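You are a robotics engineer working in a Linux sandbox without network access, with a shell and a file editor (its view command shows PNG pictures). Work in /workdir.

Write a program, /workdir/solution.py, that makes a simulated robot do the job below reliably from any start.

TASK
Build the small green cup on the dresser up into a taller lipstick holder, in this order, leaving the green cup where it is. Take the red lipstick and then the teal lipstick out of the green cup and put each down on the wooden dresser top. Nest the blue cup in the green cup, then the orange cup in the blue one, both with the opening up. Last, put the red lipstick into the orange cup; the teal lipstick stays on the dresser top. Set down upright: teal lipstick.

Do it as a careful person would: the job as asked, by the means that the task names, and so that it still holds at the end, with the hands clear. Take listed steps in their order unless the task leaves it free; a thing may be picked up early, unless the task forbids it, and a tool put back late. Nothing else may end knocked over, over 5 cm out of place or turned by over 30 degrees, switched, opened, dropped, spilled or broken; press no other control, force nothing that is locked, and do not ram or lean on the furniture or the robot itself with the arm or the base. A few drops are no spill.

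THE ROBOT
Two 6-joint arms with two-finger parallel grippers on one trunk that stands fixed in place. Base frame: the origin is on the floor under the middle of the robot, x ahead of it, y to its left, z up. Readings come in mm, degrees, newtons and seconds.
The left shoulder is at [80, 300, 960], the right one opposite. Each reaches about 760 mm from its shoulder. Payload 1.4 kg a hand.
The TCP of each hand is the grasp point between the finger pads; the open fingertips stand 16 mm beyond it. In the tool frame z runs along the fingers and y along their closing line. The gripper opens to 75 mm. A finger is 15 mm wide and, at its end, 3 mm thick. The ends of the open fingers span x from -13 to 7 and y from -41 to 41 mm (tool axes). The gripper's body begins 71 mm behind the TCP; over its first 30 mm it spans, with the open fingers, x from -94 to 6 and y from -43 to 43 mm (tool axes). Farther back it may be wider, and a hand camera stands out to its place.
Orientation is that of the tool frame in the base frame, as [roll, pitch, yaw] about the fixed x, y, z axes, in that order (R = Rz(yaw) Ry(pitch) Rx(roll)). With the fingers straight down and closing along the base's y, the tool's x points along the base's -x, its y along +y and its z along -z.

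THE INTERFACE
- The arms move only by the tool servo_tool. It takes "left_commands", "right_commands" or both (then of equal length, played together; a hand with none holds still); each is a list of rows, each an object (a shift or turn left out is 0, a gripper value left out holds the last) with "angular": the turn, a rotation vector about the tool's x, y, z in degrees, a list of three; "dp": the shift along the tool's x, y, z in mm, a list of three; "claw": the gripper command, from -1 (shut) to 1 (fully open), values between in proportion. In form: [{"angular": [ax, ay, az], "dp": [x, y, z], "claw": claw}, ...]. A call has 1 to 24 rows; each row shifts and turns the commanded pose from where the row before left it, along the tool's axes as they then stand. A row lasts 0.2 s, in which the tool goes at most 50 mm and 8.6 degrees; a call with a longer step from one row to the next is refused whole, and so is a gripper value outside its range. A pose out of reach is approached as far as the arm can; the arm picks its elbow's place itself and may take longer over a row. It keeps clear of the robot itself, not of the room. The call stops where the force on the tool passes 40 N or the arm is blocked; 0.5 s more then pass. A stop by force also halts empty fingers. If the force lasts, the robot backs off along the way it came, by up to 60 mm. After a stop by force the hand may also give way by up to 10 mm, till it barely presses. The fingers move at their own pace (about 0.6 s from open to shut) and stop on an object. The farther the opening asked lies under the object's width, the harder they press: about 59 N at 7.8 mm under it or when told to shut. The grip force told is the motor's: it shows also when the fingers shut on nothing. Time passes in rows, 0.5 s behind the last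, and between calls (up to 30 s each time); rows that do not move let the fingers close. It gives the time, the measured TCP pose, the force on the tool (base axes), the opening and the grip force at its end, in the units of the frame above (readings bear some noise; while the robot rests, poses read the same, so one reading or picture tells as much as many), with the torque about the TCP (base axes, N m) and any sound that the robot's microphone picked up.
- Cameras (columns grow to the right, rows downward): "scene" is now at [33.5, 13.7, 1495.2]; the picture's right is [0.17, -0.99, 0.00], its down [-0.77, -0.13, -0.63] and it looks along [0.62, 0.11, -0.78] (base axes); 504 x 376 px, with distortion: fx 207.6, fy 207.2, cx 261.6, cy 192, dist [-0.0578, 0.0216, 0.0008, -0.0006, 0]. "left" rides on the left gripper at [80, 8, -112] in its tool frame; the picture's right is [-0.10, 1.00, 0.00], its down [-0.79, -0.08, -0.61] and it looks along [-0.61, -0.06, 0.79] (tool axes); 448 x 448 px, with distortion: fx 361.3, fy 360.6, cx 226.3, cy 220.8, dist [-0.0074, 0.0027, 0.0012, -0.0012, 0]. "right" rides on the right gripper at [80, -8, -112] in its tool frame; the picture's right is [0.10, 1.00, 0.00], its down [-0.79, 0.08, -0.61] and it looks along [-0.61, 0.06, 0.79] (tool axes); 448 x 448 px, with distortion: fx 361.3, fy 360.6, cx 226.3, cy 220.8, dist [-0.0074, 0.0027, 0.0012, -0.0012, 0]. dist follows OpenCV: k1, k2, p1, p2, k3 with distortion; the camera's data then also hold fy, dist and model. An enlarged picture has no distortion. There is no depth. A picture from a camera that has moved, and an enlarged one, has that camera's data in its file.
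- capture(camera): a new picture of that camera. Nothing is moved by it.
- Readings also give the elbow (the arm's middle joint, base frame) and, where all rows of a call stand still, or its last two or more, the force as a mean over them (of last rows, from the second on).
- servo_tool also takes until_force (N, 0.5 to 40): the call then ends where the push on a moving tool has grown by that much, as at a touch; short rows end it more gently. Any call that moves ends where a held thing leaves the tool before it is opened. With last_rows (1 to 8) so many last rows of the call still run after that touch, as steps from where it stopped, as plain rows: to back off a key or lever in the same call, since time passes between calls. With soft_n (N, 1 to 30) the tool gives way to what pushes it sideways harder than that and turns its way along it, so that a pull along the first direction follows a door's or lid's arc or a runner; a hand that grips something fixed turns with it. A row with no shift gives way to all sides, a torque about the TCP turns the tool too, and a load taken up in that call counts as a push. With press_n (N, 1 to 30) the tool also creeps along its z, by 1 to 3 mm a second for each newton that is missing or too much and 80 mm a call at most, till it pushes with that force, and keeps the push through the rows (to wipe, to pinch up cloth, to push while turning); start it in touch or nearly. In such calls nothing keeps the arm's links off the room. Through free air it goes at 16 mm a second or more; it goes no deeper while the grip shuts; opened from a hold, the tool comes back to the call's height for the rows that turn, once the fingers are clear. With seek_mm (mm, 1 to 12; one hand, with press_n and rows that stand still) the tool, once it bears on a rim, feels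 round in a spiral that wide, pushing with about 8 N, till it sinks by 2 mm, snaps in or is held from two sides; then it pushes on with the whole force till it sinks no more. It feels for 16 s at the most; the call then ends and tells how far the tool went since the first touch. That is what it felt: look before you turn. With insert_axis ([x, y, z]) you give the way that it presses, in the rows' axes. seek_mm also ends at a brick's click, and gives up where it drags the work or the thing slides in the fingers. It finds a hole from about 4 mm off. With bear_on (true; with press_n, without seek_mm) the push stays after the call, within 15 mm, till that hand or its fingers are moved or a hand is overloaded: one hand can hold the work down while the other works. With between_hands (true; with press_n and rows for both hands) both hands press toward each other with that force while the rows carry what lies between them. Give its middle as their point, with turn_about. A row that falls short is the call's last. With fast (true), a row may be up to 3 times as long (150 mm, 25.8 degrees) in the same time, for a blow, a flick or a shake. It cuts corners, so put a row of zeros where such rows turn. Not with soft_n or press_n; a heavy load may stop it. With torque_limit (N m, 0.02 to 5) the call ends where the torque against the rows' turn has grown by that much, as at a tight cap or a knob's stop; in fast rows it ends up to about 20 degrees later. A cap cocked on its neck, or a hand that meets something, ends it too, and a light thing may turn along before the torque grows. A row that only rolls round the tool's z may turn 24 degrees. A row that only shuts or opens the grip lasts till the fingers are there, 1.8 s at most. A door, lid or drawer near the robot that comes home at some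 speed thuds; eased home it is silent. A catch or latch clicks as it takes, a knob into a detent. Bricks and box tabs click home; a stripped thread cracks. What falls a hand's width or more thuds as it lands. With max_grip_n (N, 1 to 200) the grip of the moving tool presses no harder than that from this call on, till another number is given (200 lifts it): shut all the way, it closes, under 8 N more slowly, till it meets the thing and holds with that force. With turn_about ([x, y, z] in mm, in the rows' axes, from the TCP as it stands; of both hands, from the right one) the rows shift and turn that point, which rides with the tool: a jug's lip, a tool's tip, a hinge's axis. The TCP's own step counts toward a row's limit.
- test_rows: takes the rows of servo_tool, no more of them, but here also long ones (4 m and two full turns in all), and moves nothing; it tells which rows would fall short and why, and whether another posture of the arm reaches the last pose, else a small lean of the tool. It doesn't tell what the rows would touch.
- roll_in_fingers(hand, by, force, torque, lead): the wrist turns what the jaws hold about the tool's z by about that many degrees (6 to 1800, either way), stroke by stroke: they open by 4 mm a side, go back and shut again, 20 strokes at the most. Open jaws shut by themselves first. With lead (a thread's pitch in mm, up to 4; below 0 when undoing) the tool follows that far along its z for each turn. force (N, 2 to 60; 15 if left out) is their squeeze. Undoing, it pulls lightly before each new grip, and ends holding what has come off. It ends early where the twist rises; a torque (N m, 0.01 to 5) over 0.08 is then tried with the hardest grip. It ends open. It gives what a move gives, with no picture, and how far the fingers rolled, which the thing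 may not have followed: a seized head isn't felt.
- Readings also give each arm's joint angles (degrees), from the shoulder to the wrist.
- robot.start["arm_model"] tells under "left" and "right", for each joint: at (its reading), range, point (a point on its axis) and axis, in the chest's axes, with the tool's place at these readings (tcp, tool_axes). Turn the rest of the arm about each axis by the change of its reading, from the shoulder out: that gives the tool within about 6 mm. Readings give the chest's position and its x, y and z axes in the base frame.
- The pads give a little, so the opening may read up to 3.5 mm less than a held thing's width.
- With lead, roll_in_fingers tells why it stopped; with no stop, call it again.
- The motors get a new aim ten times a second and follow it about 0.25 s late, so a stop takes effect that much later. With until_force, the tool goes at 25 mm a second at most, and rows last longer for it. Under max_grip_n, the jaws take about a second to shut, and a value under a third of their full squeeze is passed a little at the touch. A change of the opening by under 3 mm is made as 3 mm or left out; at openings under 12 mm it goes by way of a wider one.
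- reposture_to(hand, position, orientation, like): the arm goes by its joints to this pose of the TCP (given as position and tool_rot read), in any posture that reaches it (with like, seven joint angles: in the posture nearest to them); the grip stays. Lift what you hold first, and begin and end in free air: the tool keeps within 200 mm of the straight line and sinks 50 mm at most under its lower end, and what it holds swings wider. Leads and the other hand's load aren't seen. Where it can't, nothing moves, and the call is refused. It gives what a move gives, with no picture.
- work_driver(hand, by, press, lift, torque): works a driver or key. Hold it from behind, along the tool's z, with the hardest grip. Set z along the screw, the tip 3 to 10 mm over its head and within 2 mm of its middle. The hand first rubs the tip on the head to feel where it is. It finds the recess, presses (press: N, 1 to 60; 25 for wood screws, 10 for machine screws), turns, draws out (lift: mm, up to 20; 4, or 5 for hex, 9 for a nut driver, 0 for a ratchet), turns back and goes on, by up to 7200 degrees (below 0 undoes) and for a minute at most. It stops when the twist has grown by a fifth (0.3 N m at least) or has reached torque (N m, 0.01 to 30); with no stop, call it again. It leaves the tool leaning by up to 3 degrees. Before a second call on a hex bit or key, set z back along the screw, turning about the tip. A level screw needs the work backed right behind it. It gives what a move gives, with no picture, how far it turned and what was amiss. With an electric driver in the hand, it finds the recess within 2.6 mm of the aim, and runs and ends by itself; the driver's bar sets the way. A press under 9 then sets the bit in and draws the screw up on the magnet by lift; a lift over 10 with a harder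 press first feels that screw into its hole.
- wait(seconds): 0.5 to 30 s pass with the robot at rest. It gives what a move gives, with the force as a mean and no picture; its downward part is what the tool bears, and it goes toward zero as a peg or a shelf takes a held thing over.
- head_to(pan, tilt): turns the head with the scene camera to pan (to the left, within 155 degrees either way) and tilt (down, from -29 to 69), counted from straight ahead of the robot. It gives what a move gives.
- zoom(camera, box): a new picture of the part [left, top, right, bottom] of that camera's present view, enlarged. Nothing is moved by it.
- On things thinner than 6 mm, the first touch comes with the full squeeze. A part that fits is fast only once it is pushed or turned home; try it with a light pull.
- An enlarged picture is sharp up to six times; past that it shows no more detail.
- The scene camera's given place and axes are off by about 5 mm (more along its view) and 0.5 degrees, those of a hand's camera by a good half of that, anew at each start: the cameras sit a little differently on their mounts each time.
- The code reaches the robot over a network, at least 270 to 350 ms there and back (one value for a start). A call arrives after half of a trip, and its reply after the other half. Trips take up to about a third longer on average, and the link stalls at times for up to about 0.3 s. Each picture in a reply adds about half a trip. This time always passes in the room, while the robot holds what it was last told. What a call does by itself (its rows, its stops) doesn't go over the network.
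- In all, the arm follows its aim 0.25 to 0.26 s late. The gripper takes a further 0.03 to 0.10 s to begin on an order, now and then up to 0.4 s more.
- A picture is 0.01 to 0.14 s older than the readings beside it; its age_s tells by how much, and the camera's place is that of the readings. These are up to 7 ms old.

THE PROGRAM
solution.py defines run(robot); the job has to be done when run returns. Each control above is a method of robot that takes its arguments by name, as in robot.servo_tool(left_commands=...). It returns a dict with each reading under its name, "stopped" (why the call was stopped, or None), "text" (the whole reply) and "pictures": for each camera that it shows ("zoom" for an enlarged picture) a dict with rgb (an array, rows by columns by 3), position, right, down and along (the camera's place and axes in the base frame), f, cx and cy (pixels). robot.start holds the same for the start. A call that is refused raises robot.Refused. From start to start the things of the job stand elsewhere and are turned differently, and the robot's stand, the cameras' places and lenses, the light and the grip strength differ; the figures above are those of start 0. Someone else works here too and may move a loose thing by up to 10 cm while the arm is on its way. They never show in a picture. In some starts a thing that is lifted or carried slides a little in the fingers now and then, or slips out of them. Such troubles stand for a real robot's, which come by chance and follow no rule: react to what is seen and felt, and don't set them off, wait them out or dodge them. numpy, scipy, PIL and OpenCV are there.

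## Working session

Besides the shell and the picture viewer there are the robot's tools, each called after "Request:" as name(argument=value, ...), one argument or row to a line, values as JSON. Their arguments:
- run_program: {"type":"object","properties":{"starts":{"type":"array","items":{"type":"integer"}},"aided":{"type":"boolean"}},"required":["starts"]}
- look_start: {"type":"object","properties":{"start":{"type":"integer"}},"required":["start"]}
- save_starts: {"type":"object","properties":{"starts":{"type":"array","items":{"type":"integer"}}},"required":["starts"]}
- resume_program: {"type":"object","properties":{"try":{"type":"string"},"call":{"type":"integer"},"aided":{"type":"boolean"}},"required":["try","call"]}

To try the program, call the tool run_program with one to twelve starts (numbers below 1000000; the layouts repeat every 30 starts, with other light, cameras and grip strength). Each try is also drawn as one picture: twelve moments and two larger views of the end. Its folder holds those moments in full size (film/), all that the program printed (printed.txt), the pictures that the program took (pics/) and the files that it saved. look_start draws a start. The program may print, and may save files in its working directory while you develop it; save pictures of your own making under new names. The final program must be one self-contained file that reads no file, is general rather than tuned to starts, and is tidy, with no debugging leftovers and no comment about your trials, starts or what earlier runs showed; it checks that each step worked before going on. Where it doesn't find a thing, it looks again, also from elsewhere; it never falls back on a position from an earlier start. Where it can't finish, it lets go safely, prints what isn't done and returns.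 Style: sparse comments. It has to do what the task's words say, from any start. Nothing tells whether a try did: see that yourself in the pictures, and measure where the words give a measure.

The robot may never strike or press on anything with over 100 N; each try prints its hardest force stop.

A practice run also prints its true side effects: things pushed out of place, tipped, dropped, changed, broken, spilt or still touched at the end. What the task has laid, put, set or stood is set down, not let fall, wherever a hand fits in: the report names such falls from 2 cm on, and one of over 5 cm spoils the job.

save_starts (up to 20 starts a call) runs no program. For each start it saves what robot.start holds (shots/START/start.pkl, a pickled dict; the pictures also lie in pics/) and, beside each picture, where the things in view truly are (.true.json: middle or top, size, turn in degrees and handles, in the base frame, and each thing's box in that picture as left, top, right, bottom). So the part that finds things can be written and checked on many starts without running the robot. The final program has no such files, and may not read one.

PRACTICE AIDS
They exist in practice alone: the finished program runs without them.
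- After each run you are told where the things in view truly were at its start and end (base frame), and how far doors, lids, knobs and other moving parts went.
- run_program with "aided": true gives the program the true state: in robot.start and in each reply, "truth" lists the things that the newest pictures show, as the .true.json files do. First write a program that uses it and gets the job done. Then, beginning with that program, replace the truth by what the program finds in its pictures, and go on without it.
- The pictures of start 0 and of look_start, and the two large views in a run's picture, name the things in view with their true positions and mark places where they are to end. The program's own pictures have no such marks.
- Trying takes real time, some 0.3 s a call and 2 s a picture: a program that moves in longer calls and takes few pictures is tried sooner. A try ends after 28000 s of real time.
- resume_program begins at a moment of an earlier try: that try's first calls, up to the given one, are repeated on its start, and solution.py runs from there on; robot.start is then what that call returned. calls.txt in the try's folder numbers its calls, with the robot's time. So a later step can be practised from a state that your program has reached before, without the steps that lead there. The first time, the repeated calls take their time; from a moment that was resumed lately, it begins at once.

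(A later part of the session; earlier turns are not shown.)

Request:
run_program(
  starts=[3009,3013,6001,6003,6004,6005,6006,6007,6015,6017,6019,6020],
  aided=false,
)

```text
start 3009: the program ran to its end; ended at 561 s after 352 calls; force stops 0; side effects: none; picture: runs/014_start3009/film.png
truly, at the start (base frame, mm): dressing counter top [630.0, -150.0, 840.0], turned -90.0 degrees; dosing cup middle [604.0, 215.0, 870.0], turned -118.0 degrees; stacking cup middle [647.0, 5.0, 865.0], turned 167.0 degrees; stacking cup middle [554.0, -212.0, 865.0], turned 174.0 degrees; hairbrush middle [610.0, -398.0, 854.0], turned -10.0 degrees; face cloth middle [630.0, 321.0, 846.0], its own corners [[546.0, 377.0, 843.0], [546.0, 373.0, 849.0], [723.0, 349.0, 849.0], [723.0, 353.0, 843.0]], 53% lying open; face cloth middle [630.0, 531.0, 846.0], its own corners [[534.0, 563.0, 843.0], [535.0, 560.0, 849.0], [712.0, 583.0, 849.0], [711.0, 586.0, 843.0]], 53% lying open; lid middle [649.0, 16.0, 897.0], turned 167.0 degrees; dresser left top drawer middle [724.0, 417.0, 723.0], slid to 0.0 (shut 0.0, open 335.0); lid middle [644.0, -6.0, 897.0], turned 167.0 degrees; dresser middle top drawer middle [724.0, -150.0, 723.0], slid to 0.0 (shut 0.0, open 335.0); hot towel cabinet door middle [739.0, 528.0, 981.0], turned to 0.0 degrees (shut 0.0, open 110.0); hair dryer middle [857.0, -288.0, 876.0], turned -90.0 degrees
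truly, at the end (base frame, mm): lipstick middle [632.0, 6.0, 939.0], turned 146.0 degrees; dressing counter top [630.0, -150.0, 840.0], turned -90.0 degrees; lipstick middle [700.0, 97.0, 874.0], turned 175.0 degrees; dosing cup middle [641.0, 7.0, 894.0], turned -149.0 degrees; stacking cup middle [642.0, 7.0, 865.0], turned 169.0 degrees; stacking cup middle [639.0, 7.0, 924.0], turned -151.0 degrees; hairbrush middle [610.0, -398.0, 854.0], turned -10.0 degrees; face cloth middle [630.0, 321.0, 846.0], its own corners [[546.0, 377.0, 843.0], [546.0, 373.0, 849.0], [723.0, 349.0, 849.0], [723.0, 353.0, 843.0]], 53% lying open; face cloth middle [630.0, 531.0, 846.0], its own corners [[534.0, 563.0, 843.0], [535.0, 560.0, 849.0], [712.0, 583.0, 849.0], [711.0, 586.0, 843.0]], 53% lying open
truly, parts that move: dresser left top drawer slides from 0 (shut) to 335 (open) mm: 0 at the start, 0 to 0 on the way, 0 at the end; dresser middle top drawer slides from 0 (shut) to 335 (open) mm: 0 at the start, 0 to 0 on the way, 0 at the end; hot towel cabinet door turns from 0 (shut) to 110 (open) degrees: 0 at the start, 0 to 0 on the way, 0 at the end; bottle steriliser lid turns from 0 (shut) to 100 (open) degrees: -0 at the start, -0 to -0 on the way, -0 at the end; dresser middle second drawer slides from 0 (shut) to 335 (open) mm: 0 at the start, 0 to 0 on the way, 0 at the end; bottle warmer button slides from 0 (shut) to 3 (open) mm: -0 at the start, -0 to -0 on the way, -0 at the end; steriliser button slides from 0 (shut) to 3 (open) mm: -0 at the start, -0 to -0 on the way, -0 at the end; hot towel cabinet switch turns from 0 (shut) to 18 (open) degrees: -0 at the start, -0 to -0 on the way, -0 at the end
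132 Looking again: the orange one has met something on its way down.
160 Looking again: the orange one has met something on its way down.
225 Looking again: the orange one has met something on its way down.
254 Looking again: the orange one has met something on its way down.

start 3013: the program ran to its end; ended at 390 s after 224 calls; force stops 0; side effects: none; picture: runs/014_start3013/film.png
truly, at the start (base frame, mm): dressing counter top [630.0, -100.0, 840.0], turned -90.0 degrees; dosing cup middle [679.0, 233.0, 870.0], turned -97.0 degrees; stacking cup middle [688.0, -8.0, 865.0], turned 19.0 degrees; stacking cup middle [596.0, -197.0, 865.0], turned 5.0 degrees; hairbrush middle [610.0, -348.0, 854.0], turned -10.0 degrees; face cloth middle [630.0, 371.0, 846.0], its own corners [[546.0, 427.0, 843.0], [546.0, 423.0, 849.0], [723.0, 399.0, 849.0], [723.0, 403.0, 843.0]], 53% lying open; face cloth middle [630.0, 581.0, 846.0], its own corners [[534.0, 613.0, 843.0], [535.0, 610.0, 849.0], [712.0, 633.0, 849.0], [711.0, 636.0, 843.0]], 53% lying open; dresser left top drawer middle [724.0, 467.0, 723.0], slid to 0.0 (shut 0.0, open 335.0); lid middle [692.0, -19.0, 897.0], turned 19.0 degrees; lid middle [684.0, 3.0, 897.0], turned 19.0 degrees; dresser middle top drawer middle [724.0, -100.0, 723.0], slid to 0.0 (shut 0.0, open 335.0); hair dryer middle [857.0, -238.0, 876.0], turned -90.0 degrees; bottle steriliser middle [847.0, 291.0, 945.0], turned -102.0 degrees
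truly, at the end (base frame, mm): dressing counter top [630.0, -100.0, 840.0], turned -90.0 degrees; lipstick middle [721.0, -128.0, 874.0], turned -3.0 degrees; dosing cup middle [687.0, -10.0, 894.0], turned -112.0 degrees; stacking cup middle [687.0, -9.0, 865.0], turned 20.0 degrees; stacking cup middle [685.0, -10.0, 925.0], turned 30.0 degrees; hairbrush middle [610.0, -348.0, 854.0], turned -10.0 degrees; face cloth middle [630.0, 371.0, 846.0], its own corners [[546.0, 427.0, 843.0], [546.0, 423.0, 849.0], [723.0, 399.0, 849.0], [723.0, 403.0, 843.0]], 53% lying open; face cloth middle [630.0, 581.0, 846.0], its own corners [[534.0, 613.0, 843.0], [535.0, 610.0, 849.0], [712.0, 633.0, 849.0], [711.0, 636.0, 843.0]], 53% lying open
truly, parts that move: dresser left top drawer slides from 0 (shut) to 335 (open) mm: 0 at the start, 0 to 0 on the way, 0 at the end; dresser middle top drawer slides from 0 (shut) to 335 (open) mm: 0 at the start, 0 to 0 on the way, 0 at the end; bottle steriliser lid turns from 0 (shut) to 100 (open) degrees: -0 at the start, -0 to -0 on the way, -0 at the end; bottle warmer button slides from 0 (shut) to 3 (open) mm: -0 at the start, -0 to -0 on the way, -0 at the end; dresser middle second drawer slides from 0 (shut) to 335 (open) mm: 0 at the start, 0 to 0 on the way, 0 at the end; hot towel cabinet door turns from 0 (shut) to 110 (open) degrees: 0 at the start, 0 to 0 on the way, 0 at the end; steriliser button slides from 0 (shut) to 3 (open) mm: -0 at the start, -0 to -0 on the way, -0 at the end; hair dryer switch turns from 0 (shut) to 18 (open) degrees: -0 at the start, -0 to -0 on the way, -0 at the end
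109 Looking again: the orange one has met something on its way down.
135 Looking again: the orange one has met something on its way down.

start 6001: the program ran to its end; ended at 272 s after 156 calls; force stops 0; side effects: none; picture: runs/014_start6001/film.png
truly, at the start (base frame, mm): dressing counter top [630.0, -100.0, 840.0], turned -90.0 degrees; dosing cup middle [672.0, 114.0, 870.0], turned 109.0 degrees; stacking cup middle [560.0, 77.0, 865.0], turned 3.0 degrees; stacking cup middle [571.0, -65.0, 865.0], turned 159.0 degrees; hairbrush middle [610.0, -348.0, 854.0], turned -10.0 degrees; face cloth middle [630.0, 371.0, 846.0], its own corners [[546.0, 427.0, 843.0], [546.0, 423.0, 849.0], [723.0, 399.0, 849.0], [723.0, 403.0, 843.0]], 53% lying open; lid middle [559.0, 89.0, 897.0], turned 3.0 degrees; lid middle [561.0, 65.0, 897.0], turned 3.0 degrees; face cloth middle [630.0, 581.0, 846.0], its own corners [[534.0, 613.0, 843.0], [535.0, 610.0, 849.0], [712.0, 633.0, 849.0], [711.0, 636.0, 843.0]], 53% lying open; dresser left top drawer middle [724.0, 467.0, 723.0], slid to 0.0 (shut 0.0, open 335.0); dresser middle top drawer middle [724.0, -100.0, 723.0], slid to 0.0 (shut 0.0, open 335.0); hair dryer middle [857.0, -238.0, 876.0], turned -90.0 degrees
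truly, at the end (base frame, mm): lipstick middle [553.0, 77.0, 944.0], turned 49.0 degrees; dressing counter top [630.0, -100.0, 840.0], turned -90.0 degrees; lipstick middle [650.0, -2.0, 874.0], turned -26.0 degrees; dosing cup middle [556.0, 76.0, 894.0], turned 102.0 degrees; stacking cup middle [556.0, 76.0, 865.0], turned 2.0 degrees; stacking cup middle [556.0, 76.0, 929.0], turned 167.0 degrees; hairbrush middle [610.0, -348.0, 854.0], turned -10.0 degrees; face cloth middle [630.0, 371.0, 846.0], its own corners [[546.0, 427.0, 843.0], [546.0, 423.0, 849.0], [723.0, 399.0, 849.0], [723.0, 403.0, 843.0]], 53% lying open; lid middle [553.0, 77.0, 960.0], turned 49.0 degrees; face cloth middle [630.0, 581.0, 846.0], its own corners [[534.0, 613.0, 843.0], [535.0, 610.0, 849.0], [712.0, 633.0, 849.0], [711.0, 636.0, 843.0]], 53% lying open
truly, parts that move: dresser left top drawer slides from 0 (shut) to 335 (open) mm: 0 at the start, 0 to 0 on the way, 0 at the end; dresser middle top drawer slides from 0 (shut) to 335 (open) mm: 0 at the start, 0 to 0 on the way, 0 at the end; bottle steriliser lid turns from 0 (shut) to 100 (open) degrees: -0 at the start, -0 to -0 on the way, -0 at the end; hot towel cabinet switch turns from 0 (shut) to 18 (open) degrees: -0 at the start, -0 to -0 on the way, -0 at the end; hair dryer switch turns from 0 (shut) to 18 (open) degrees: -0 at the start, -0 to -0 on the way, -0 at the end; dresser middle second drawer slides from 0 (shut) to 335 (open) mm: 0 at the start, 0 to 0 on the way, 0 at the end; steriliser button slides from 0 (shut) to 3 (open) mm: -0 at the start, -0 to -0 on the way, -0 at the end; bottle warmer button slides from 0 (shut) to 3 (open) mm: -0 at the start, -0 to -0 on the way, -0 at the end

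start 6003: the program ran to its end; ended at 277 s after 148 calls; force stops 0; side effects: none; picture: runs/014_start6003/film.png
truly, at the start (base frame, mm): dosing cup middle [555.0, 155.0, 870.0], turned 112.0 degrees; stacking cup middle [604.0, 45.0, 865.0], turned 24.0 degrees; stacking cup middle [563.0, -79.0, 865.0], turned -41.0 degrees; hairbrush middle [560.0, -348.0, 854.0], turned -10.0 degrees; face cloth middle [580.0, 371.0, 846.0], its own corners [[496.0, 427.0, 843.0], [496.0, 423.0, 849.0], [673.0, 399.0, 849.0], [673.0, 403.0, 843.0]], 53% lying open; lid middle [599.0, 56.0, 897.0], turned 24.0 degrees; face cloth middle [580.0, 581.0, 846.0], its own corners [[484.0, 613.0, 843.0], [485.0, 610.0, 849.0], [662.0, 633.0, 849.0], [661.0, 636.0, 843.0]], 53% lying open; lid middle [609.0, 35.0, 897.0], turned 24.0 degrees; hot towel cabinet switch middle [696.0, 470.0, 867.0], turned to -0.0 degrees (shut 0.0, open 18.0); dresser left top drawer middle [674.0, 467.0, 723.0], slid to 0.0 (shut 0.0, open 335.0); hair dryer middle [807.0, -238.0, 876.0], turned -90.0 degrees; dresser middle top drawer middle [674.0, -100.0, 723.0], slid to 0.0 (shut 0.0, open 335.0); bottle steriliser middle [797.0, 291.0, 945.0], turned -102.0 degrees; hot towel cabinet door middle [689.0, 578.0, 981.0], turned to 0.0 degrees (shut 0.0, open 110.0); bottle steriliser lid middle [798.0, 290.0, 1058.0], turned to -0.0 degrees (shut 0.0, open 100.0); clip-in hair piece middle [572.0, -703.0, 841.0], its own corners [[537.0, -590.0, 841.0], [530.0, -811.0, 841.0], [600.0, -816.0, 842.0], [607.0, -595.0, 841.0]], 100% lying open
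truly, at the end (base frame, mm): dressing counter top [580.0, -100.0, 840.0], turned -90.0 degrees; lipstick middle [673.0, -44.0, 874.0], turned 41.0 degrees; dosing cup middle [603.0, 46.0, 894.0], turned 106.0 degrees; stacking cup middle [602.0, 46.0, 865.0], turned 26.0 degrees; stacking cup middle [603.0, 46.0, 931.0], turned -26.0 degrees; hairbrush middle [560.0, -348.0, 854.0], turned -10.0 degrees; face cloth middle [580.0, 371.0, 846.0], its own corners [[496.0, 427.0, 843.0], [496.0, 423.0, 849.0], [673.0, 399.0, 849.0], [673.0, 403.0, 843.0]], 53% lying open; face cloth middle [580.0, 581.0, 846.0], its own corners [[484.0, 613.0, 843.0], [485.0, 610.0, 849.0], [662.0, 633.0, 849.0], [661.0, 636.0, 843.0]], 53% lying open; lid middle [600.0, 46.0, 963.0], turned 40.0 degrees
truly, parts that move: hot towel cabinet switch turns from 0 (shut) to 18 (open) degrees: -0 at the start, -0 to -0 on the way, -0 at the end; dresser left top drawer slides from 0 (shut) to 335 (open) mm: 0 at the start, 0 to 0 on the way, 0 at the end; dresser middle top drawer slides from 0 (shut) to 335 (open) mm: 0 at the start, 0 to 0 on the way, 0 at the end; hot towel cabinet door turns from 0 (shut) to 110 (open) degrees: 0 at the start, 0 to 0 on the way, 0 at the end; bottle steriliser lid turns from 0 (shut) to 100 (open) degrees: -0 at the start, -0 to -0 on the way, -0 at the end; steriliser button slides from 0 (shut) to 3 (open) mm: -0 at the start, -0 to -0 on the way, -0 at the end; bottle warmer button slides from 0 (shut) to 3 (open) mm: -0 at the start, -0 to -0 on the way, -0 at the end; hair dryer switch turns from 0 (shut) to 18 (open) degrees: -0 at the start, -0 to -0 on the way, -0 at the end

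start 6004: the program ran to its end; ended at 240 s after 133 calls; force stops 0; side effects: none; picture: runs/014_start6004/film.png
truly, at the start (base frame, mm): dressing counter top [580.0, -50.0, 840.0], turned -90.0 degrees; dosing cup middle [546.0, 276.0, 870.0], turned 49.0 degrees; stacking cup middle [586.0, 109.0, 865.0], turned 30.0 degrees; stacking cup middle [543.0, -91.0, 865.0], turned -49.0 degrees; hairbrush middle [560.0, -298.0, 854.0], turned -10.0 degrees; face cloth middle [580.0, 421.0, 846.0], its own corners [[496.0, 477.0, 843.0], [496.0, 473.0, 849.0], [673.0, 449.0, 849.0], [673.0, 453.0, 843.0]], 53% lying open; lid middle [580.0, 119.0, 897.0], turned 30.0 degrees; lid middle [592.0, 99.0, 897.0], turned 30.0 degrees; dresser left top drawer middle [674.0, 517.0, 723.0], slid to 0.0 (shut 0.0, open 335.0); hair dryer middle [807.0, -188.0, 876.0], turned -90.0 degrees; bottle steriliser middle [797.0, 341.0, 945.0], turned -102.0 degrees; dresser middle top drawer middle [674.0, -50.0, 723.0], slid to 0.0 (shut 0.0, open 335.0); straightener arm middle [787.0, -500.0, 889.0], turned to -0.0 degrees (shut 0.0, open 8.0); heat-proof mat middle [785.0, -500.0, 842.0], turned -90.0 degrees; bottle steriliser lid middle [798.0, 340.0, 1058.0], turned to -0.0 degrees (shut 0.0, open 100.0); hot towel cabinet door middle [689.0, 628.0, 981.0], turned to 0.0 degrees (shut 0.0, open 110.0)
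truly, at the end (base frame, mm): lipstick middle [580.0, 107.0, 940.0], turned 56.0 degrees; dressing counter top [580.0, -50.0, 840.0], turned -90.0 degrees; lipstick middle [653.0, 20.0, 874.0], turned 32.0 degrees; dosing cup middle [582.0, 110.0, 894.0], turned 34.0 degrees; stacking cup middle [583.0, 111.0, 865.0], turned 32.0 degrees; stacking cup middle [582.0, 109.0, 925.0], turned -37.0 degrees; hairbrush middle [560.0, -298.0, 854.0], turned -10.0 degrees; face cloth middle [580.0, 421.0, 846.0], its own corners [[496.0, 477.0, 843.0], [496.0, 473.0, 849.0], [673.0, 449.0, 849.0], [673.0, 453.0, 843.0]], 53% lying open; lid middle [579.0, 107.0, 957.0], turned 56.0 degrees; face cloth middle [580.0, 631.0, 846.0], its own corners [[484.0, 663.0, 843.0], [485.0, 660.0, 849.0], [662.0, 683.0, 849.0], [661.0, 686.0, 843.0]], 53% lying open; clip-in hair piece middle [572.0, -653.0, 841.0], its own corners [[537.0, -540.0, 841.0], [530.0, -761.0, 841.0], [600.0, -766.0, 842.0], [607.0, -545.0, 841.0]], 100% lying open; hot towel cabinet switch middle [696.0, 520.0, 867.0], turned to -0.0 degrees (shut 0.0, open 18.0)
truly, parts that move: dresser left top drawer slides from 0 (shut) to 335 (open) mm: 0 at the start, 0 to 0 on the way, 0 at the end; dresser middle top drawer slides from 0 (shut) to 335 (open) mm: 0 at the start, 0 to 0 on the way, 0 at the end; straightener arm turns from 0 (shut) to 8 (open) degrees: -0 at the start, -0 to -0 on the way, -0 at the end; bottle steriliser lid turns from 0 (shut) to 100 (open) degrees: -0 at the start, -0 to -0 on the way, -0 at the end; hot towel cabinet door turns from 0 (shut) to 110 (open) degrees: 0 at the start, 0 to 0 on the way, 0 at the end; hot towel cabinet switch turns from 0 (shut) to 18 (open) degrees: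 -0 at the start, -0 to -0 on the way, -0 at the end; steriliser button slides from 0 (shut) to 3 (open) mm: -0 at the start, -0 to -0 on the way, -0 at the end; bottle warmer button slides from 0 (shut) to 3 (open) mm: -0 at the start, -0 to -0 on the way, -0 at the end

start 6005: the program ran to its end; ended at 279 s after 156 calls; force stops 0; side effects: none; picture: runs/014_start6005/film.png
truly, at the start (base frame, mm): dressing counter top [530.0, -100.0, 840.0], turned -90.0 degrees; dosing cup middle [483.0, 94.0, 870.0], turned -18.0 degrees; stacking cup middle [483.0, -34.0, 865.0], turned -85.0 degrees; stacking cup middle [512.0, -129.0, 865.0], turned -69.0 degrees; hairbrush middle [510.0, -348.0, 854.0], turned -10.0 degrees; face cloth middle [530.0, 371.0, 846.0], its own corners [[446.0, 427.0, 843.0], [446.0, 423.0, 849.0], [623.0, 399.0, 849.0], [623.0, 403.0, 843.0]], 53% lying open; lid middle [472.0, -35.0, 897.0], turned -85.0 degrees; lid middle [494.0, -33.0, 897.0], turned -85.0 degrees; hot towel cabinet switch middle [646.0, 470.0, 867.0], turned to -0.0 degrees (shut 0.0, open 18.0); face cloth middle [530.0, 581.0, 846.0], its own corners [[434.0, 613.0, 843.0], [435.0, 610.0, 849.0], [612.0, 633.0, 849.0], [611.0, 636.0, 843.0]], 53% lying open; dresser left top drawer middle [624.0, 467.0, 723.0], slid to 0.0 (shut 0.0, open 335.0); hair dryer middle [757.0, -238.0, 876.0], turned -90.0 degrees; dresser middle top drawer middle [624.0, -100.0, 723.0], slid to 0.0 (shut 0.0, open 335.0); bottle steriliser middle [747.0, 291.0, 945.0], turned -102.0 degrees; hot towel cabinet door middle [639.0, 578.0, 981.0], turned to 0.0 degrees (shut 0.0, open 110.0); hair dryer switch middle [764.0, -190.0, 877.0], turned to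 -0.0 degrees (shut 0.0, open 18.0)
truly, at the end (base frame, mm): lipstick middle [477.0, -37.0, 940.0], turned -70.0 degrees; dressing counter top [530.0, -100.0, 840.0], turned -90.0 degrees; lipstick middle [565.0, 49.0, 874.0], turned -78.0 degrees; dosing cup middle [481.0, -35.0, 894.0], turned -25.0 degrees; stacking cup middle [481.0, -35.0, 865.0], turned -86.0 degrees; stacking cup middle [481.0, -36.0, 924.0], turned -62.0 degrees; hairbrush middle [510.0, -348.0, 854.0], turned -10.0 degrees; face cloth middle [530.0, 371.0, 846.0], its own corners [[446.0, 427.0, 843.0], [446.0, 423.0, 849.0], [623.0, 399.0, 849.0], [623.0, 403.0, 843.0]], 53% lying open; face cloth middle [530.0, 581.0, 846.0], its own corners [[434.0, 613.0, 843.0], [435.0, 610.0, 849.0], [612.0, 633.0, 849.0], [611.0, 636.0, 843.0]], 53% lying open; lid middle [477.0, -38.0, 956.0], turned -70.0 degrees; hot towel cabinet switch middle [646.0, 470.0, 867.0], turned to -0.0 degrees (shut 0.0, open 18.0); lid middle [565.0, 49.0, 891.0], turned -78.0 degrees; hot towel cabinet door middle [639.0, 578.0, 981.0], turned to 0.0 degrees (shut 0.0, open 110.0); dresser left top drawer middle [624.0, 467.0, 723.0], slid to 0.0 (shut 0.0, open 335.0); clip-in hair piece middle [522.0, -703.0, 841.0], its own corners [[487.0, -590.0, 841.0], [480.0, -811.0, 841.0], [550.0, -816.0, 842.0], [557.0, -595.0, 841.0]], 100% lying open; hair dryer middle [757.0, -238.0, 876.0], turned -90.0 degrees
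truly, parts that move: hot towel cabinet switch turns from 0 (shut) to 18 (open) degrees: -0 at the start, -0 to -0 on the way, -0 at the end; dresser left top drawer slides from 0 (shut) to 335 (open) mm: 0 at the start, 0 to 0 on the way, 0 at the end; dresser middle top drawer slides from 0 (shut) to 335 (open) mm: 0 at the start, 0 to 0 on the way, 0 at the end; hot towel cabinet door turns from 0 (shut) to 110 (open) degrees: 0 at the start, 0 to 0 on the way, 0 at the end; hair dryer switch turns from 0 (shut) to 18 (open) degrees: -0 at the start, -0 to -0 on the way, -0 at the end; straightener arm turns from 0 (shut) to 8 (open) degrees: -0 at the start, -0 to -0 on the way, -0 at the end; steriliser button slides from 0 (shut) to 3 (open) mm: -0 at the start, -0 to -0 on the way, -0 at the end; bottle warmer button slides from 0 (shut) to 3 (open) mm: -0 at the start, -0 to -0 on the way, -0 at the end

start 6006: the program ran to its end; ended at 273 s after 206 calls; force stops 0; side effects: none; picture: runs/014_start6006/film.png
truly, at the start (base frame, mm): dressing counter top [580.0, -100.0, 840.0], turned -90.0 degrees; dosing cup middle [529.0, 188.0, 870.0], turned 64.0 degrees; stacking cup middle [534.0, 69.0, 865.0], turned -29.0 degrees; stacking cup middle [605.0, -187.0, 865.0], turned -81.0 degrees; hairbrush middle [560.0, -348.0, 854.0], turned -10.0 degrees; face cloth middle [580.0, 371.0, 846.0], its own corners [[496.0, 427.0, 843.0], [496.0, 423.0, 849.0], [673.0, 399.0, 849.0], [673.0, 403.0, 843.0]], 53% lying open; lid middle [540.0, 79.0, 897.0], turned -29.0 degrees; lid middle [528.0, 59.0, 897.0], turned -29.0 degrees; face cloth middle [580.0, 581.0, 846.0], its own corners [[484.0, 613.0, 843.0], [485.0, 610.0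, 849.0], [662.0, 633.0, 849.0], [661.0, 636.0, 843.0]], 53% lying open; dresser left top drawer middle [674.0, 467.0, 723.0], slid to 0.0 (shut 0.0, open 335.0); hair dryer middle [807.0, -238.0, 876.0], turned -90.0 degrees; dresser middle top drawer middle [674.0, -100.0, 723.0], slid to 0.0 (shut 0.0, open 335.0); bottle steriliser middle [797.0, 291.0, 945.0], turned -102.0 degrees; hot towel cabinet door middle [689.0, 578.0, 981.0], turned to 0.0 degrees (shut 0.0, open 110.0); bottle steriliser lid middle [798.0, 290.0, 1058.0], turned to -0.0 degrees (shut 0.0, open 100.0); dresser left second drawer middle [672.0, 467.0, 577.0], slid to 0.0 (shut 0.0, open 335.0)
truly, at the end (base frame, mm): lipstick middle [615.0, 178.0, 874.0], turned 38.0 degrees; dressing counter top [580.0, -100.0, 840.0], turned -90.0 degrees; lipstick middle [688.0, -69.0, 874.0], turned -43.0 degrees; dosing cup middle [529.0, 188.0, 870.0], turned 64.0 degrees; stacking cup middle [532.0, 67.0, 865.0], turned -29.0 degrees; stacking cup middle [605.0, -187.0, 865.0], turned -81.0 degrees; hairbrush middle [560.0, -348.0, 854.0], turned -10.0 degrees; face cloth middle [580.0, 371.0, 846.0], its own corners [[496.0, 427.0, 843.0], [496.0, 423.0, 849.0], [673.0, 399.0, 849.0], [673.0, 403.0, 843.0]], 53% lying open; lid middle [615.0, 178.0, 891.0], turned 38.0 degrees; face cloth middle [580.0, 581.0, 846.0], its own corners [[484.0, 613.0, 843.0], [485.0, 610.0, 849.0], [662.0, 633.0, 849.0], [661.0, 636.0, 843.0]], 53% lying open; steriliser button middle [695.0, 284.0, 866.0], slid to -0.0 (shut 0.0, open 3.0)
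truly, parts that move: dresser left top drawer slides from 0 (shut) to 335 (open) mm: 0 at the start, 0 to 0 on the way, 0 at the end; dresser middle top drawer slides from 0 (shut) to 335 (open) mm: 0 at the start, 0 to 0 on the way, 0 at the end; hot towel cabinet door turns from 0 (shut) to 110 (open) degrees: 0 at the start, 0 to 0 on the way, 0 at the end; bottle steriliser lid turns from 0 (shut) to 100 (open) degrees: -0 at the start, -0 to -0 on the way, -0 at the end; dresser left second drawer slides from 0 (shut) to 335 (open) mm: 0 at the start, 0 to 0 on the way, 0 at the end; steriliser button slides from 0 (shut) to 3 (open) mm: -0 at the start, -0 to -0 on the way, -0 at the end; hot towel cabinet switch turns from 0 (shut) to 18 (open) degrees: -0 at the start, -0 to -0 on the way, -0 at the end; hair dryer switch turns from 0 (shut) to 18 (open) degrees: -0 at the start, -0 to -0 on the way, -0 at the end
51 Looking again: the teal one is not seen in the hand.
74 Looking again: the teal one has met something on its way down.
102 Looking again: the teal one has met something on its way down.
119 Looking again: the teal one has met something on its way down.
142 Looking again: the teal one has met something on its way down.
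164 Looking again: the teal one has met something on its way down.
206 Not done: putting the blue one into the green cup.
206 Not done: putting the orange one into the blue cup.
206 Not done: putting the red one into the orange cup.

start 6007: the program ran to its end; ended at 272 s after 149 calls; force stops 0; side effects: none; picture: runs/014_start6007/film.png
truly, at the start (base frame, mm): dosing cup middle [559.0, 75.0, 870.0], turned -9.0 degrees; stacking cup middle [517.0, -8.0, 865.0], turned 99.0 degrees; stacking cup middle [523.0, -141.0, 865.0], turned -155.0 degrees; face cloth middle [530.0, 321.0, 846.0], its own corners [[446.0, 377.0, 843.0], [446.0, 373.0, 849.0], [623.0, 349.0, 849.0], [623.0, 353.0, 843.0]], 53% lying open; hairbrush middle [510.0, -398.0, 854.0], turned -10.0 degrees; face cloth middle [530.0, 531.0, 846.0], its own corners [[434.0, 563.0, 843.0], [435.0, 560.0, 849.0], [612.0, 583.0, 849.0], [611.0, 586.0, 843.0]], 53% lying open; dresser left top drawer middle [624.0, 417.0, 723.0], slid to 0.0 (shut 0.0, open 335.0); lid middle [506.0, -10.0, 897.0], turned 99.0 degrees; dresser middle top drawer middle [624.0, -150.0, 723.0], slid to 0.0 (shut 0.0, open 335.0); hair dryer middle [757.0, -288.0, 876.0], turned -90.0 degrees; lid middle [528.0, -6.0, 897.0], turned 99.0 degrees; hot towel cabinet door middle [639.0, 528.0, 981.0], turned to 0.0 degrees (shut 0.0, open 110.0); bottle steriliser middle [747.0, 241.0, 945.0], turned -102.0 degrees; bottle steriliser lid middle [748.0, 240.0, 1058.0], turned to -0.0 degrees (shut 0.0, open 100.0); dresser left second drawer middle [622.0, 417.0, 577.0], slid to 0.0 (shut 0.0, open 335.0); dresser middle second drawer middle [622.0, -150.0, 577.0], slid to 0.0 (shut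 0.0, open 335.0)
truly, at the end (base frame, mm): lipstick middle [509.0, -11.0, 947.0], turned 114.0 degrees; dressing counter top [530.0, -150.0, 840.0], turned -90.0 degrees; lipstick middle [652.0, 69.0, 874.0], turned 99.0 degrees; dosing cup middle [514.0, -7.0, 894.0], turned -16.0 degrees; stacking cup middle [514.0, -7.0, 865.0], turned 100.0 degrees; stacking cup middle [513.0, -8.0, 931.0], turned -141.0 degrees; hairbrush middle [510.0, -398.0, 854.0], turned -10.0 degrees; face cloth middle [530.0, 321.0, 846.0], its own corners [[446.0, 377.0, 843.0], [446.0, 373.0, 849.0], [623.0, 349.0, 849.0], [623.0, 353.0, 843.0]], 53% lying open; face cloth middle [530.0, 531.0, 846.0], its own corners [[434.0, 563.0, 843.0], [435.0, 560.0, 849.0], [612.0, 583.0, 849.0], [611.0, 586.0, 843.0]], 53% lying open; steriliser button middle [645.0, 234.0, 866.0], slid to -0.0 (shut 0.0, open 3.0); hot towel cabinet door middle [639.0, 528.0, 981.0], turned to 0.0 degrees (shut 0.0, open 110.0); lid middle [508.0, -11.0, 963.0], turned 114.0 degrees; dresser left top drawer middle [624.0, 417.0, 723.0], slid to 0.0 (shut 0.0, open 335.0); hair dryer middle [757.0, -288.0, 876.0], turned -90.0 degrees; dresser middle top drawer middle [624.0, -150.0, 723.0], slid to 0.0 (shut 0.0, open 335.0)
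truly, parts that move: dresser left top drawer slides from 0 (shut) to 335 (open) mm: 0 at the start, 0 to 0 on the way, 0 at the end; dresser middle top drawer slides from 0 (shut) to 335 (open) mm: 0 at the start, 0 to 0 on the way, 0 at the end; hot towel cabinet door turns from 0 (shut) to 110 (open) degrees: 0 at the start, 0 to 0 on the way, 0 at the end; bottle steriliser lid turns from 0 (shut) to 100 (open) degrees: -0 at the start, -0 to -0 on the way, -0 at the end; dresser left second drawer slides from 0 (shut) to 335 (open) mm: 0 at the start, 0 to 0 on the way, 0 at the end; dresser middle second drawer slides from 0 (shut) to 335 (open) mm: 0 at the start, 0 to 0 on the way, 0 at the end; hot towel cabinet switch turns from 0 (shut) to 18 (open) degrees: -0 at the start, -0 to -0 on the way, -0 at the end; steriliser button slides from 0 (shut) to 3 (open) mm: -0 at the start, -0 to -0 on the way, -0 at the end

start 6015: the program ran to its end; ended at 291 s after 151 calls; force stops 0; side effects: none; picture: runs/014_start6015/film.png
truly, at the start (base frame, mm): dressing counter top [580.0, -50.0, 840.0], turned -90.0 degrees; dosing cup middle [528.0, 319.0, 870.0], turned -71.0 degrees; stacking cup middle [625.0, 51.0, 865.0], turned 142.0 degrees; stacking cup middle [636.0, -123.0, 865.0], turned 61.0 degrees; hairbrush middle [560.0, -298.0, 854.0], turned -10.0 degrees; face cloth middle [580.0, 421.0, 846.0], its own corners [[496.0, 477.0, 843.0], [496.0, 473.0, 849.0], [673.0, 449.0, 849.0], [673.0, 453.0, 843.0]], 53% lying open; lid middle [632.0, 60.0, 897.0], turned 142.0 degrees; lid middle [618.0, 42.0, 897.0], turned 142.0 degrees; face cloth middle [580.0, 631.0, 846.0], its own corners [[484.0, 663.0, 843.0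], [485.0, 660.0, 849.0], [662.0, 683.0, 849.0], [661.0, 686.0, 843.0]], 53% lying open; dresser left top drawer middle [674.0, 517.0, 723.0], slid to 0.0 (shut 0.0, open 335.0); hair dryer middle [807.0, -188.0, 876.0], turned -90.0 degrees; clip-in hair piece middle [572.0, -653.0, 841.0], its own corners [[537.0, -540.0, 841.0], [530.0, -761.0, 841.0], [600.0, -766.0, 842.0], [607.0, -545.0, 841.0]], 100% lying open; bottle steriliser middle [797.0, 341.0, 945.0], turned -102.0 degrees; dresser middle top drawer middle [674.0, -50.0, 723.0], slid to 0.0 (shut 0.0, open 335.0); straightener arm middle [787.0, -500.0, 889.0], turned to -0.0 degrees (shut 0.0, open 8.0); heat-proof mat middle [785.0, -500.0, 842.0], turned -90.0 degrees
truly, at the end (base frame, mm): lipstick middle [621.0, 50.0, 947.0], turned 141.0 degrees; dressing counter top [580.0, -50.0, 840.0], turned -90.0 degrees; lipstick middle [673.0, 145.0, 874.0], turned 149.0 degrees; dosing cup middle [622.0, 51.0, 894.0], turned -94.0 degrees; stacking cup middle [623.0, 51.0, 865.0], turned 142.0 degrees; stacking cup middle [621.0, 50.0, 932.0], turned 68.0 degrees; hairbrush middle [560.0, -298.0, 854.0], turned -10.0 degrees; face cloth middle [580.0, 421.0, 846.0], its own corners [[496.0, 477.0, 843.0], [496.0, 473.0, 849.0], [673.0, 449.0, 849.0], [673.0, 453.0, 843.0]], 53% lying open; face cloth middle [580.0, 631.0, 846.0], its own corners [[484.0, 663.0, 843.0], [485.0, 660.0, 849.0], [662.0, 683.0, 849.0], [661.0, 686.0, 843.0]], 53% lying open; clip-in hair piece middle [572.0, -653.0, 841.0], its own corners [[537.0, -540.0, 841.0], [530.0, -761.0, 841.0], [600.0, -766.0, 842.0], [607.0, -545.0, 841.0]], 100% lying open; lid middle [673.0, 145.0, 891.0], turned 149.0 degrees; lid middle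 [621.0, 50.0, 964.0], turned 141.0 degrees; hot towel cabinet switch middle [696.0, 520.0, 867.0], turned to -0.0 degrees (shut 0.0, open 18.0)
truly, parts that move: dresser left top drawer slides from 0 (shut) to 335 (open) mm: 0 at the start, 0 to 0 on the way, 0 at the end; dresser middle top drawer slides from 0 (shut) to 335 (open) mm: 0 at the start, 0 to 0 on the way, 0 at the end; straightener arm turns from 0 (shut) to 8 (open) degrees: -0 at the start, -0 to -0 on the way, -0 at the end; dresser right top drawer slides from 0 (shut) to 335 (open) mm: 0 at the start, 0 to 0 on the way, 0 at the end; hot towel cabinet switch turns from 0 (shut) to 18 (open) degrees: -0 at the start, -0 to -0 on the way, -0 at the end; steriliser button slides from 0 (shut) to 3 (open) mm: -0 at the start, -0 to -0 on the way, -0 at the end; hair dryer switch turns from 0 (shut) to 18 (open) degrees: -0 at the start, -0 to -0 on the way, -0 at the end; dresser middle second drawer slides from 0 (shut) to 335 (open) mm: 0 at the start, 0 to 0 on the way, 0 at the end

start 6017: the program ran to its end; ended at 264 s after 141 calls; force stops 0; side effects: none; picture: runs/014_start6017/film.png
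truly, at the start (base frame, mm): dressing counter top [580.0, -100.0, 840.0], turned -90.0 degrees; dosing cup middle [595.0, 163.0, 870.0], turned -40.0 degrees; stacking cup middle [643.0, 20.0, 865.0], turned 88.0 degrees; stacking cup middle [596.0, -114.0, 865.0], turned -69.0 degrees; hairbrush middle [560.0, -348.0, 854.0], turned -10.0 degrees; face cloth middle [580.0, 371.0, 846.0], its own corners [[496.0, 427.0, 843.0], [496.0, 423.0, 849.0], [673.0, 399.0, 849.0], [673.0, 403.0, 843.0]], 53% lying open; face cloth middle [580.0, 581.0, 846.0], its own corners [[484.0, 613.0, 843.0], [485.0, 610.0, 849.0], [662.0, 633.0, 849.0], [661.0, 636.0, 843.0]], 53% lying open; dresser left top drawer middle [674.0, 467.0, 723.0], slid to 0.0 (shut 0.0, open 335.0); lid middle [631.0, 20.0, 897.0], turned 88.0 degrees; hair dryer middle [807.0, -238.0, 876.0], turned -90.0 degrees; dresser middle top drawer middle [674.0, -100.0, 723.0], slid to 0.0 (shut 0.0, open 335.0); bottle steriliser middle [797.0, 291.0, 945.0], turned -102.0 degrees; hot towel cabinet door middle [689.0, 578.0, 981.0], turned to 0.0 degrees (shut 0.0, open 110.0); bottle steriliser lid middle [798.0, 290.0, 1058.0], turned to -0.0 degrees (shut 0.0, open 100.0); dresser left second drawer middle [672.0, 467.0, 577.0], slid to 0.0 (shut 0.0, open 335.0)
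truly, at the end (base frame, mm): dressing counter top [580.0, -100.0, 840.0], turned -90.0 degrees; lipstick middle [685.0, -70.0, 874.0], turned 58.0 degrees; dosing cup middle [638.0, 21.0, 894.0], turned -55.0 degrees; stacking cup middle [638.0, 21.0, 865.0], turned 87.0 degrees; stacking cup middle [638.0, 21.0, 925.0], turned -54.0 degrees; hairbrush middle [560.0, -348.0, 854.0], turned -10.0 degrees; face cloth middle [580.0, 371.0, 846.0], its own corners [[496.0, 427.0, 843.0], [496.0, 423.0, 849.0], [673.0, 399.0, 849.0], [673.0, 403.0, 843.0]], 53% lying open; face cloth middle [580.0, 581.0, 846.0], its own corners [[484.0, 613.0, 843.0], [485.0, 610.0, 849.0], [662.0, 633.0, 849.0], [661.0, 636.0, 843.0]], 53% lying open; hot towel cabinet door middle [689.0, 578.0, 981.0], turned to 0.0 degrees (shut 0.0, open 110.0)
truly, parts that move: dresser left top drawer slides from 0 (shut) to 335 (open) mm: 0 at the start, 0 to 0 on the way, 0 at the end; dresser middle top drawer slides from 0 (shut) to 335 (open) mm: 0 at the start, 0 to 0 on the way, 0 at the end; hot towel cabinet door turns from 0 (shut) to 110 (open) degrees: 0 at the start, 0 to 0 on the way, 0 at the end; bottle steriliser lid turns from 0 (shut) to 100 (open) degrees: -0 at the start, -0 to -0 on the way, -0 at the end; dresser left second drawer slides from 0 (shut) to 335 (open) mm: 0 at the start, 0 to 0 on the way, 0 at the end; steriliser button slides from 0 (shut) to 3 (open) mm: -0 at the start, -0 to -0 on the way, -0 at the end; hot towel cabinet switch turns from 0 (shut) to 18 (open) degrees: -0 at the start, -0 to -0 on the way, -0 at the end; bottle warmer button slides from 0 (shut) to 3 (open) mm: -0 at the start, -0 to -0 on the way, -0 at the end

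start 6019: the program ran to its end; ended at 286 s after 158 calls; force stops 0; side effects: none; picture: runs/014_start6019/film.png
truly, at the start (base frame, mm): dressing counter top [580.0, -100.0, 840.0], turned -90.0 degrees; dosing cup middle [532.0, 253.0, 870.0], turned -2.0 degrees; stacking cup middle [530.0, -94.0, 865.0], turned 132.0 degrees; stacking cup middle [634.0, -147.0, 865.0], turned -26.0 degrees; hairbrush middle [560.0, -348.0, 854.0], turned -10.0 degrees; face cloth middle [580.0, 371.0, 846.0], its own corners [[496.0, 427.0, 843.0], [496.0, 423.0, 849.0], [673.0, 399.0, 849.0], [673.0, 403.0, 843.0]], 53% lying open; lid middle [521.0, -102.0, 897.0], turned 132.0 degrees; lid middle [539.0, -86.0, 897.0], turned 132.0 degrees; face cloth middle [580.0, 581.0, 846.0], its own corners [[484.0, 613.0, 843.0], [485.0, 610.0, 849.0], [662.0, 633.0, 849.0], [661.0, 636.0, 843.0]], 53% lying open; dresser left top drawer middle [674.0, 467.0, 723.0], slid to 0.0 (shut 0.0, open 335.0); hair dryer middle [807.0, -238.0, 876.0], turned -90.0 degrees; dresser middle top drawer middle [674.0, -100.0, 723.0], slid to 0.0 (shut 0.0, open 335.0); bottle steriliser middle [797.0, 291.0, 945.0], turned -102.0 degrees; hot towel cabinet door middle [689.0, 578.0, 981.0], turned to 0.0 degrees (shut 0.0, open 110.0); clip-in hair piece middle [572.0, -703.0, 841.0], its own corners [[537.0, -590.0, 841.0], [530.0, -811.0, 841.0], [600.0, -816.0, 842.0], [607.0, -595.0, 841.0]], 100% lying open; bottle steriliser lid middle [798.0, 290.0, 1058.0], turned to -0.0 degrees (shut 0.0, open 100.0)
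truly, at the end (base frame, mm): lipstick middle [522.0, -100.0, 940.0], turned 126.0 degrees; dressing counter top [580.0, -100.0, 840.0], turned -90.0 degrees; lipstick middle [611.0, 51.0, 874.0], turned 147.0 degrees; dosing cup middle [525.0, -98.0, 894.0], turned -40.0 degrees; stacking cup middle [526.0, -98.0, 865.0], turned 131.0 degrees; stacking cup middle [524.0, -98.0, 924.0], turned -6.0 degrees; hairbrush middle [560.0, -348.0, 854.0], turned -10.0 degrees; face cloth middle [580.0, 371.0, 846.0], its own corners [[496.0, 427.0, 843.0], [496.0, 423.0, 849.0], [673.0, 399.0, 849.0], [673.0, 403.0, 843.0]], 53% lying open; lid middle [521.0, -100.0, 956.0], turned 126.0 degrees; face cloth middle [580.0, 581.0, 846.0], its own corners [[484.0, 613.0, 843.0], [485.0, 610.0, 849.0], [662.0, 633.0, 849.0], [661.0, 636.0, 843.0]], 53% lying open; lid middle [611.0, 51.0, 891.0], turned 147.0 degrees
truly, parts that move: dresser left top drawer slides from 0 (shut) to 335 (open) mm: 0 at the start, 0 to 0 on the way, 0 at the end; dresser middle top drawer slides from 0 (shut) to 335 (open) mm: 0 at the start, 0 to 0 on the way, 0 at the end; hot towel cabinet door turns from 0 (shut) to 110 (open) degrees: 0 at the start, 0 to 0 on the way, 0 at the end; bottle steriliser lid turns from 0 (shut) to 100 (open) degrees: -0 at the start, -0 to -0 on the way, -0 at the end; steriliser button slides from 0 (shut) to 3 (open) mm: -0 at the start, -0 to -0 on the way, -0 at the end; hot towel cabinet switch turns from 0 (shut) to 18 (open) degrees: -0 at the start, -0 to -0 on the way, -0 at the end; hair dryer switch turns from 0 (shut) to 18 (open) degrees: -0 at the start, -0 to -0 on the way, -0 at the end; bottle warmer button slides from 0 (shut) to 3 (open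) mm: -0 at the start, -0 to -0 on the way, -0 at the end

start 6020: the program ran to its end; ended at 284 s after 160 calls; force stops 0; side effects: none; picture: runs/014_start6020/film.png
truly, at the start (base frame, mm): dressing counter top [580.0, -100.0, 840.0], turned -90.0 degrees; dosing cup middle [523.0, 240.0, 870.0], turned -127.0 degrees; stacking cup middle [573.0, 47.0, 865.0], turned 112.0 degrees; stacking cup middle [649.0, -84.0, 865.0], turned 3.0 degrees; hairbrush middle [560.0, -348.0, 854.0], turned -10.0 degrees; face cloth middle [580.0, 371.0, 846.0], its own corners [[496.0, 427.0, 843.0], [496.0, 423.0, 849.0], [673.0, 399.0, 849.0], [673.0, 403.0, 843.0]], 53% lying open; lid middle [562.0, 43.0, 897.0], turned 112.0 degrees; lid middle [584.0, 51.0, 897.0], turned 112.0 degrees; face cloth middle [580.0, 581.0, 846.0], its own corners [[484.0, 613.0, 843.0], [485.0, 610.0, 849.0], [662.0, 633.0, 849.0], [661.0, 636.0, 843.0]], 53% lying open; hot towel cabinet switch middle [696.0, 470.0, 867.0], turned to -0.0 degrees (shut 0.0, open 18.0); dresser left top drawer middle [674.0, 467.0, 723.0], slid to 0.0 (shut 0.0, open 335.0); hair dryer middle [807.0, -238.0, 876.0], turned -90.0 degrees; dresser middle top drawer middle [674.0, -100.0, 723.0], slid to 0.0 (shut 0.0, open 335.0); bottle steriliser middle [797.0, 291.0, 945.0], turned -102.0 degrees; hot towel cabinet door middle [689.0, 578.0, 981.0], turned to 0.0 degrees (shut 0.0, open 110.0); hair dryer switch middle [814.0, -190.0, 877.0], turned to -0.0 degrees (shut 0.0, open 18.0)
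truly, at the end (base frame, mm): lipstick middle [574.0, 48.0, 947.0], turned 82.0 degrees; dressing counter top [580.0, -100.0, 840.0], turned -90.0 degrees; lipstick middle [708.0, 142.0, 874.0], turned 127.0 degrees; dosing cup middle [574.0, 48.0, 894.0], turned -142.0 degrees; stacking cup middle [574.0, 48.0, 865.0], turned 113.0 degrees; stacking cup middle [573.0, 49.0, 932.0], turned 18.0 degrees; hairbrush middle [560.0, -348.0, 854.0], turned -10.0 degrees; face cloth middle [580.0, 371.0, 846.0], its own corners [[496.0, 427.0, 843.0], [496.0, 423.0, 849.0], [673.0, 399.0, 849.0], [673.0, 403.0, 843.0]], 53% lying open; face cloth middle [580.0, 581.0, 846.0], its own corners [[484.0, 613.0, 843.0], [485.0, 610.0, 849.0], [662.0, 633.0, 849.0], [661.0, 636.0, 843.0]], 53% lying open; lid middle [574.0, 48.0, 964.0], turned 82.0 degrees; steriliser button middle [695.0, 284.0, 866.0], slid to -0.0 (shut 0.0, open 3.0); hot towel cabinet switch middle [696.0, 470.0, 867.0], turned to -0.0 degrees (shut 0.0, open 18.0)
truly, parts that move: hot towel cabinet switch turns from 0 (shut) to 18 (open) degrees: -0 at the start, -0 to -0 on the way, -0 at the end; dresser left top drawer slides from 0 (shut) to 335 (open) mm: 0 at the start, 0 to 0 on the way, 0 at the end; dresser middle top drawer slides from 0 (shut) to 335 (open) mm: 0 at the start, 0 to 0 on the way, 0 at the end; hot towel cabinet door turns from 0 (shut) to 110 (open) degrees: 0 at the start, 0 to 0 on the way, 0 at the end; hair dryer switch turns from 0 (shut) to 18 (open) degrees: -0 at the start, -0 to -0 on the way, -0 at the end; steriliser button slides from 0 (shut) to 3 (open) mm: -0 at the start, -0 to -0 on the way, -0 at the end; bottle warmer button slides from 0 (shut) to 3 (open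) mm: -0 at the start, -0 to -0 on the way, -0 at the end; bottle steriliser lid turns from 0 (shut) to 100 (open) degrees: -0 at the start, -0 to -0 on the way, -0 at the end
```

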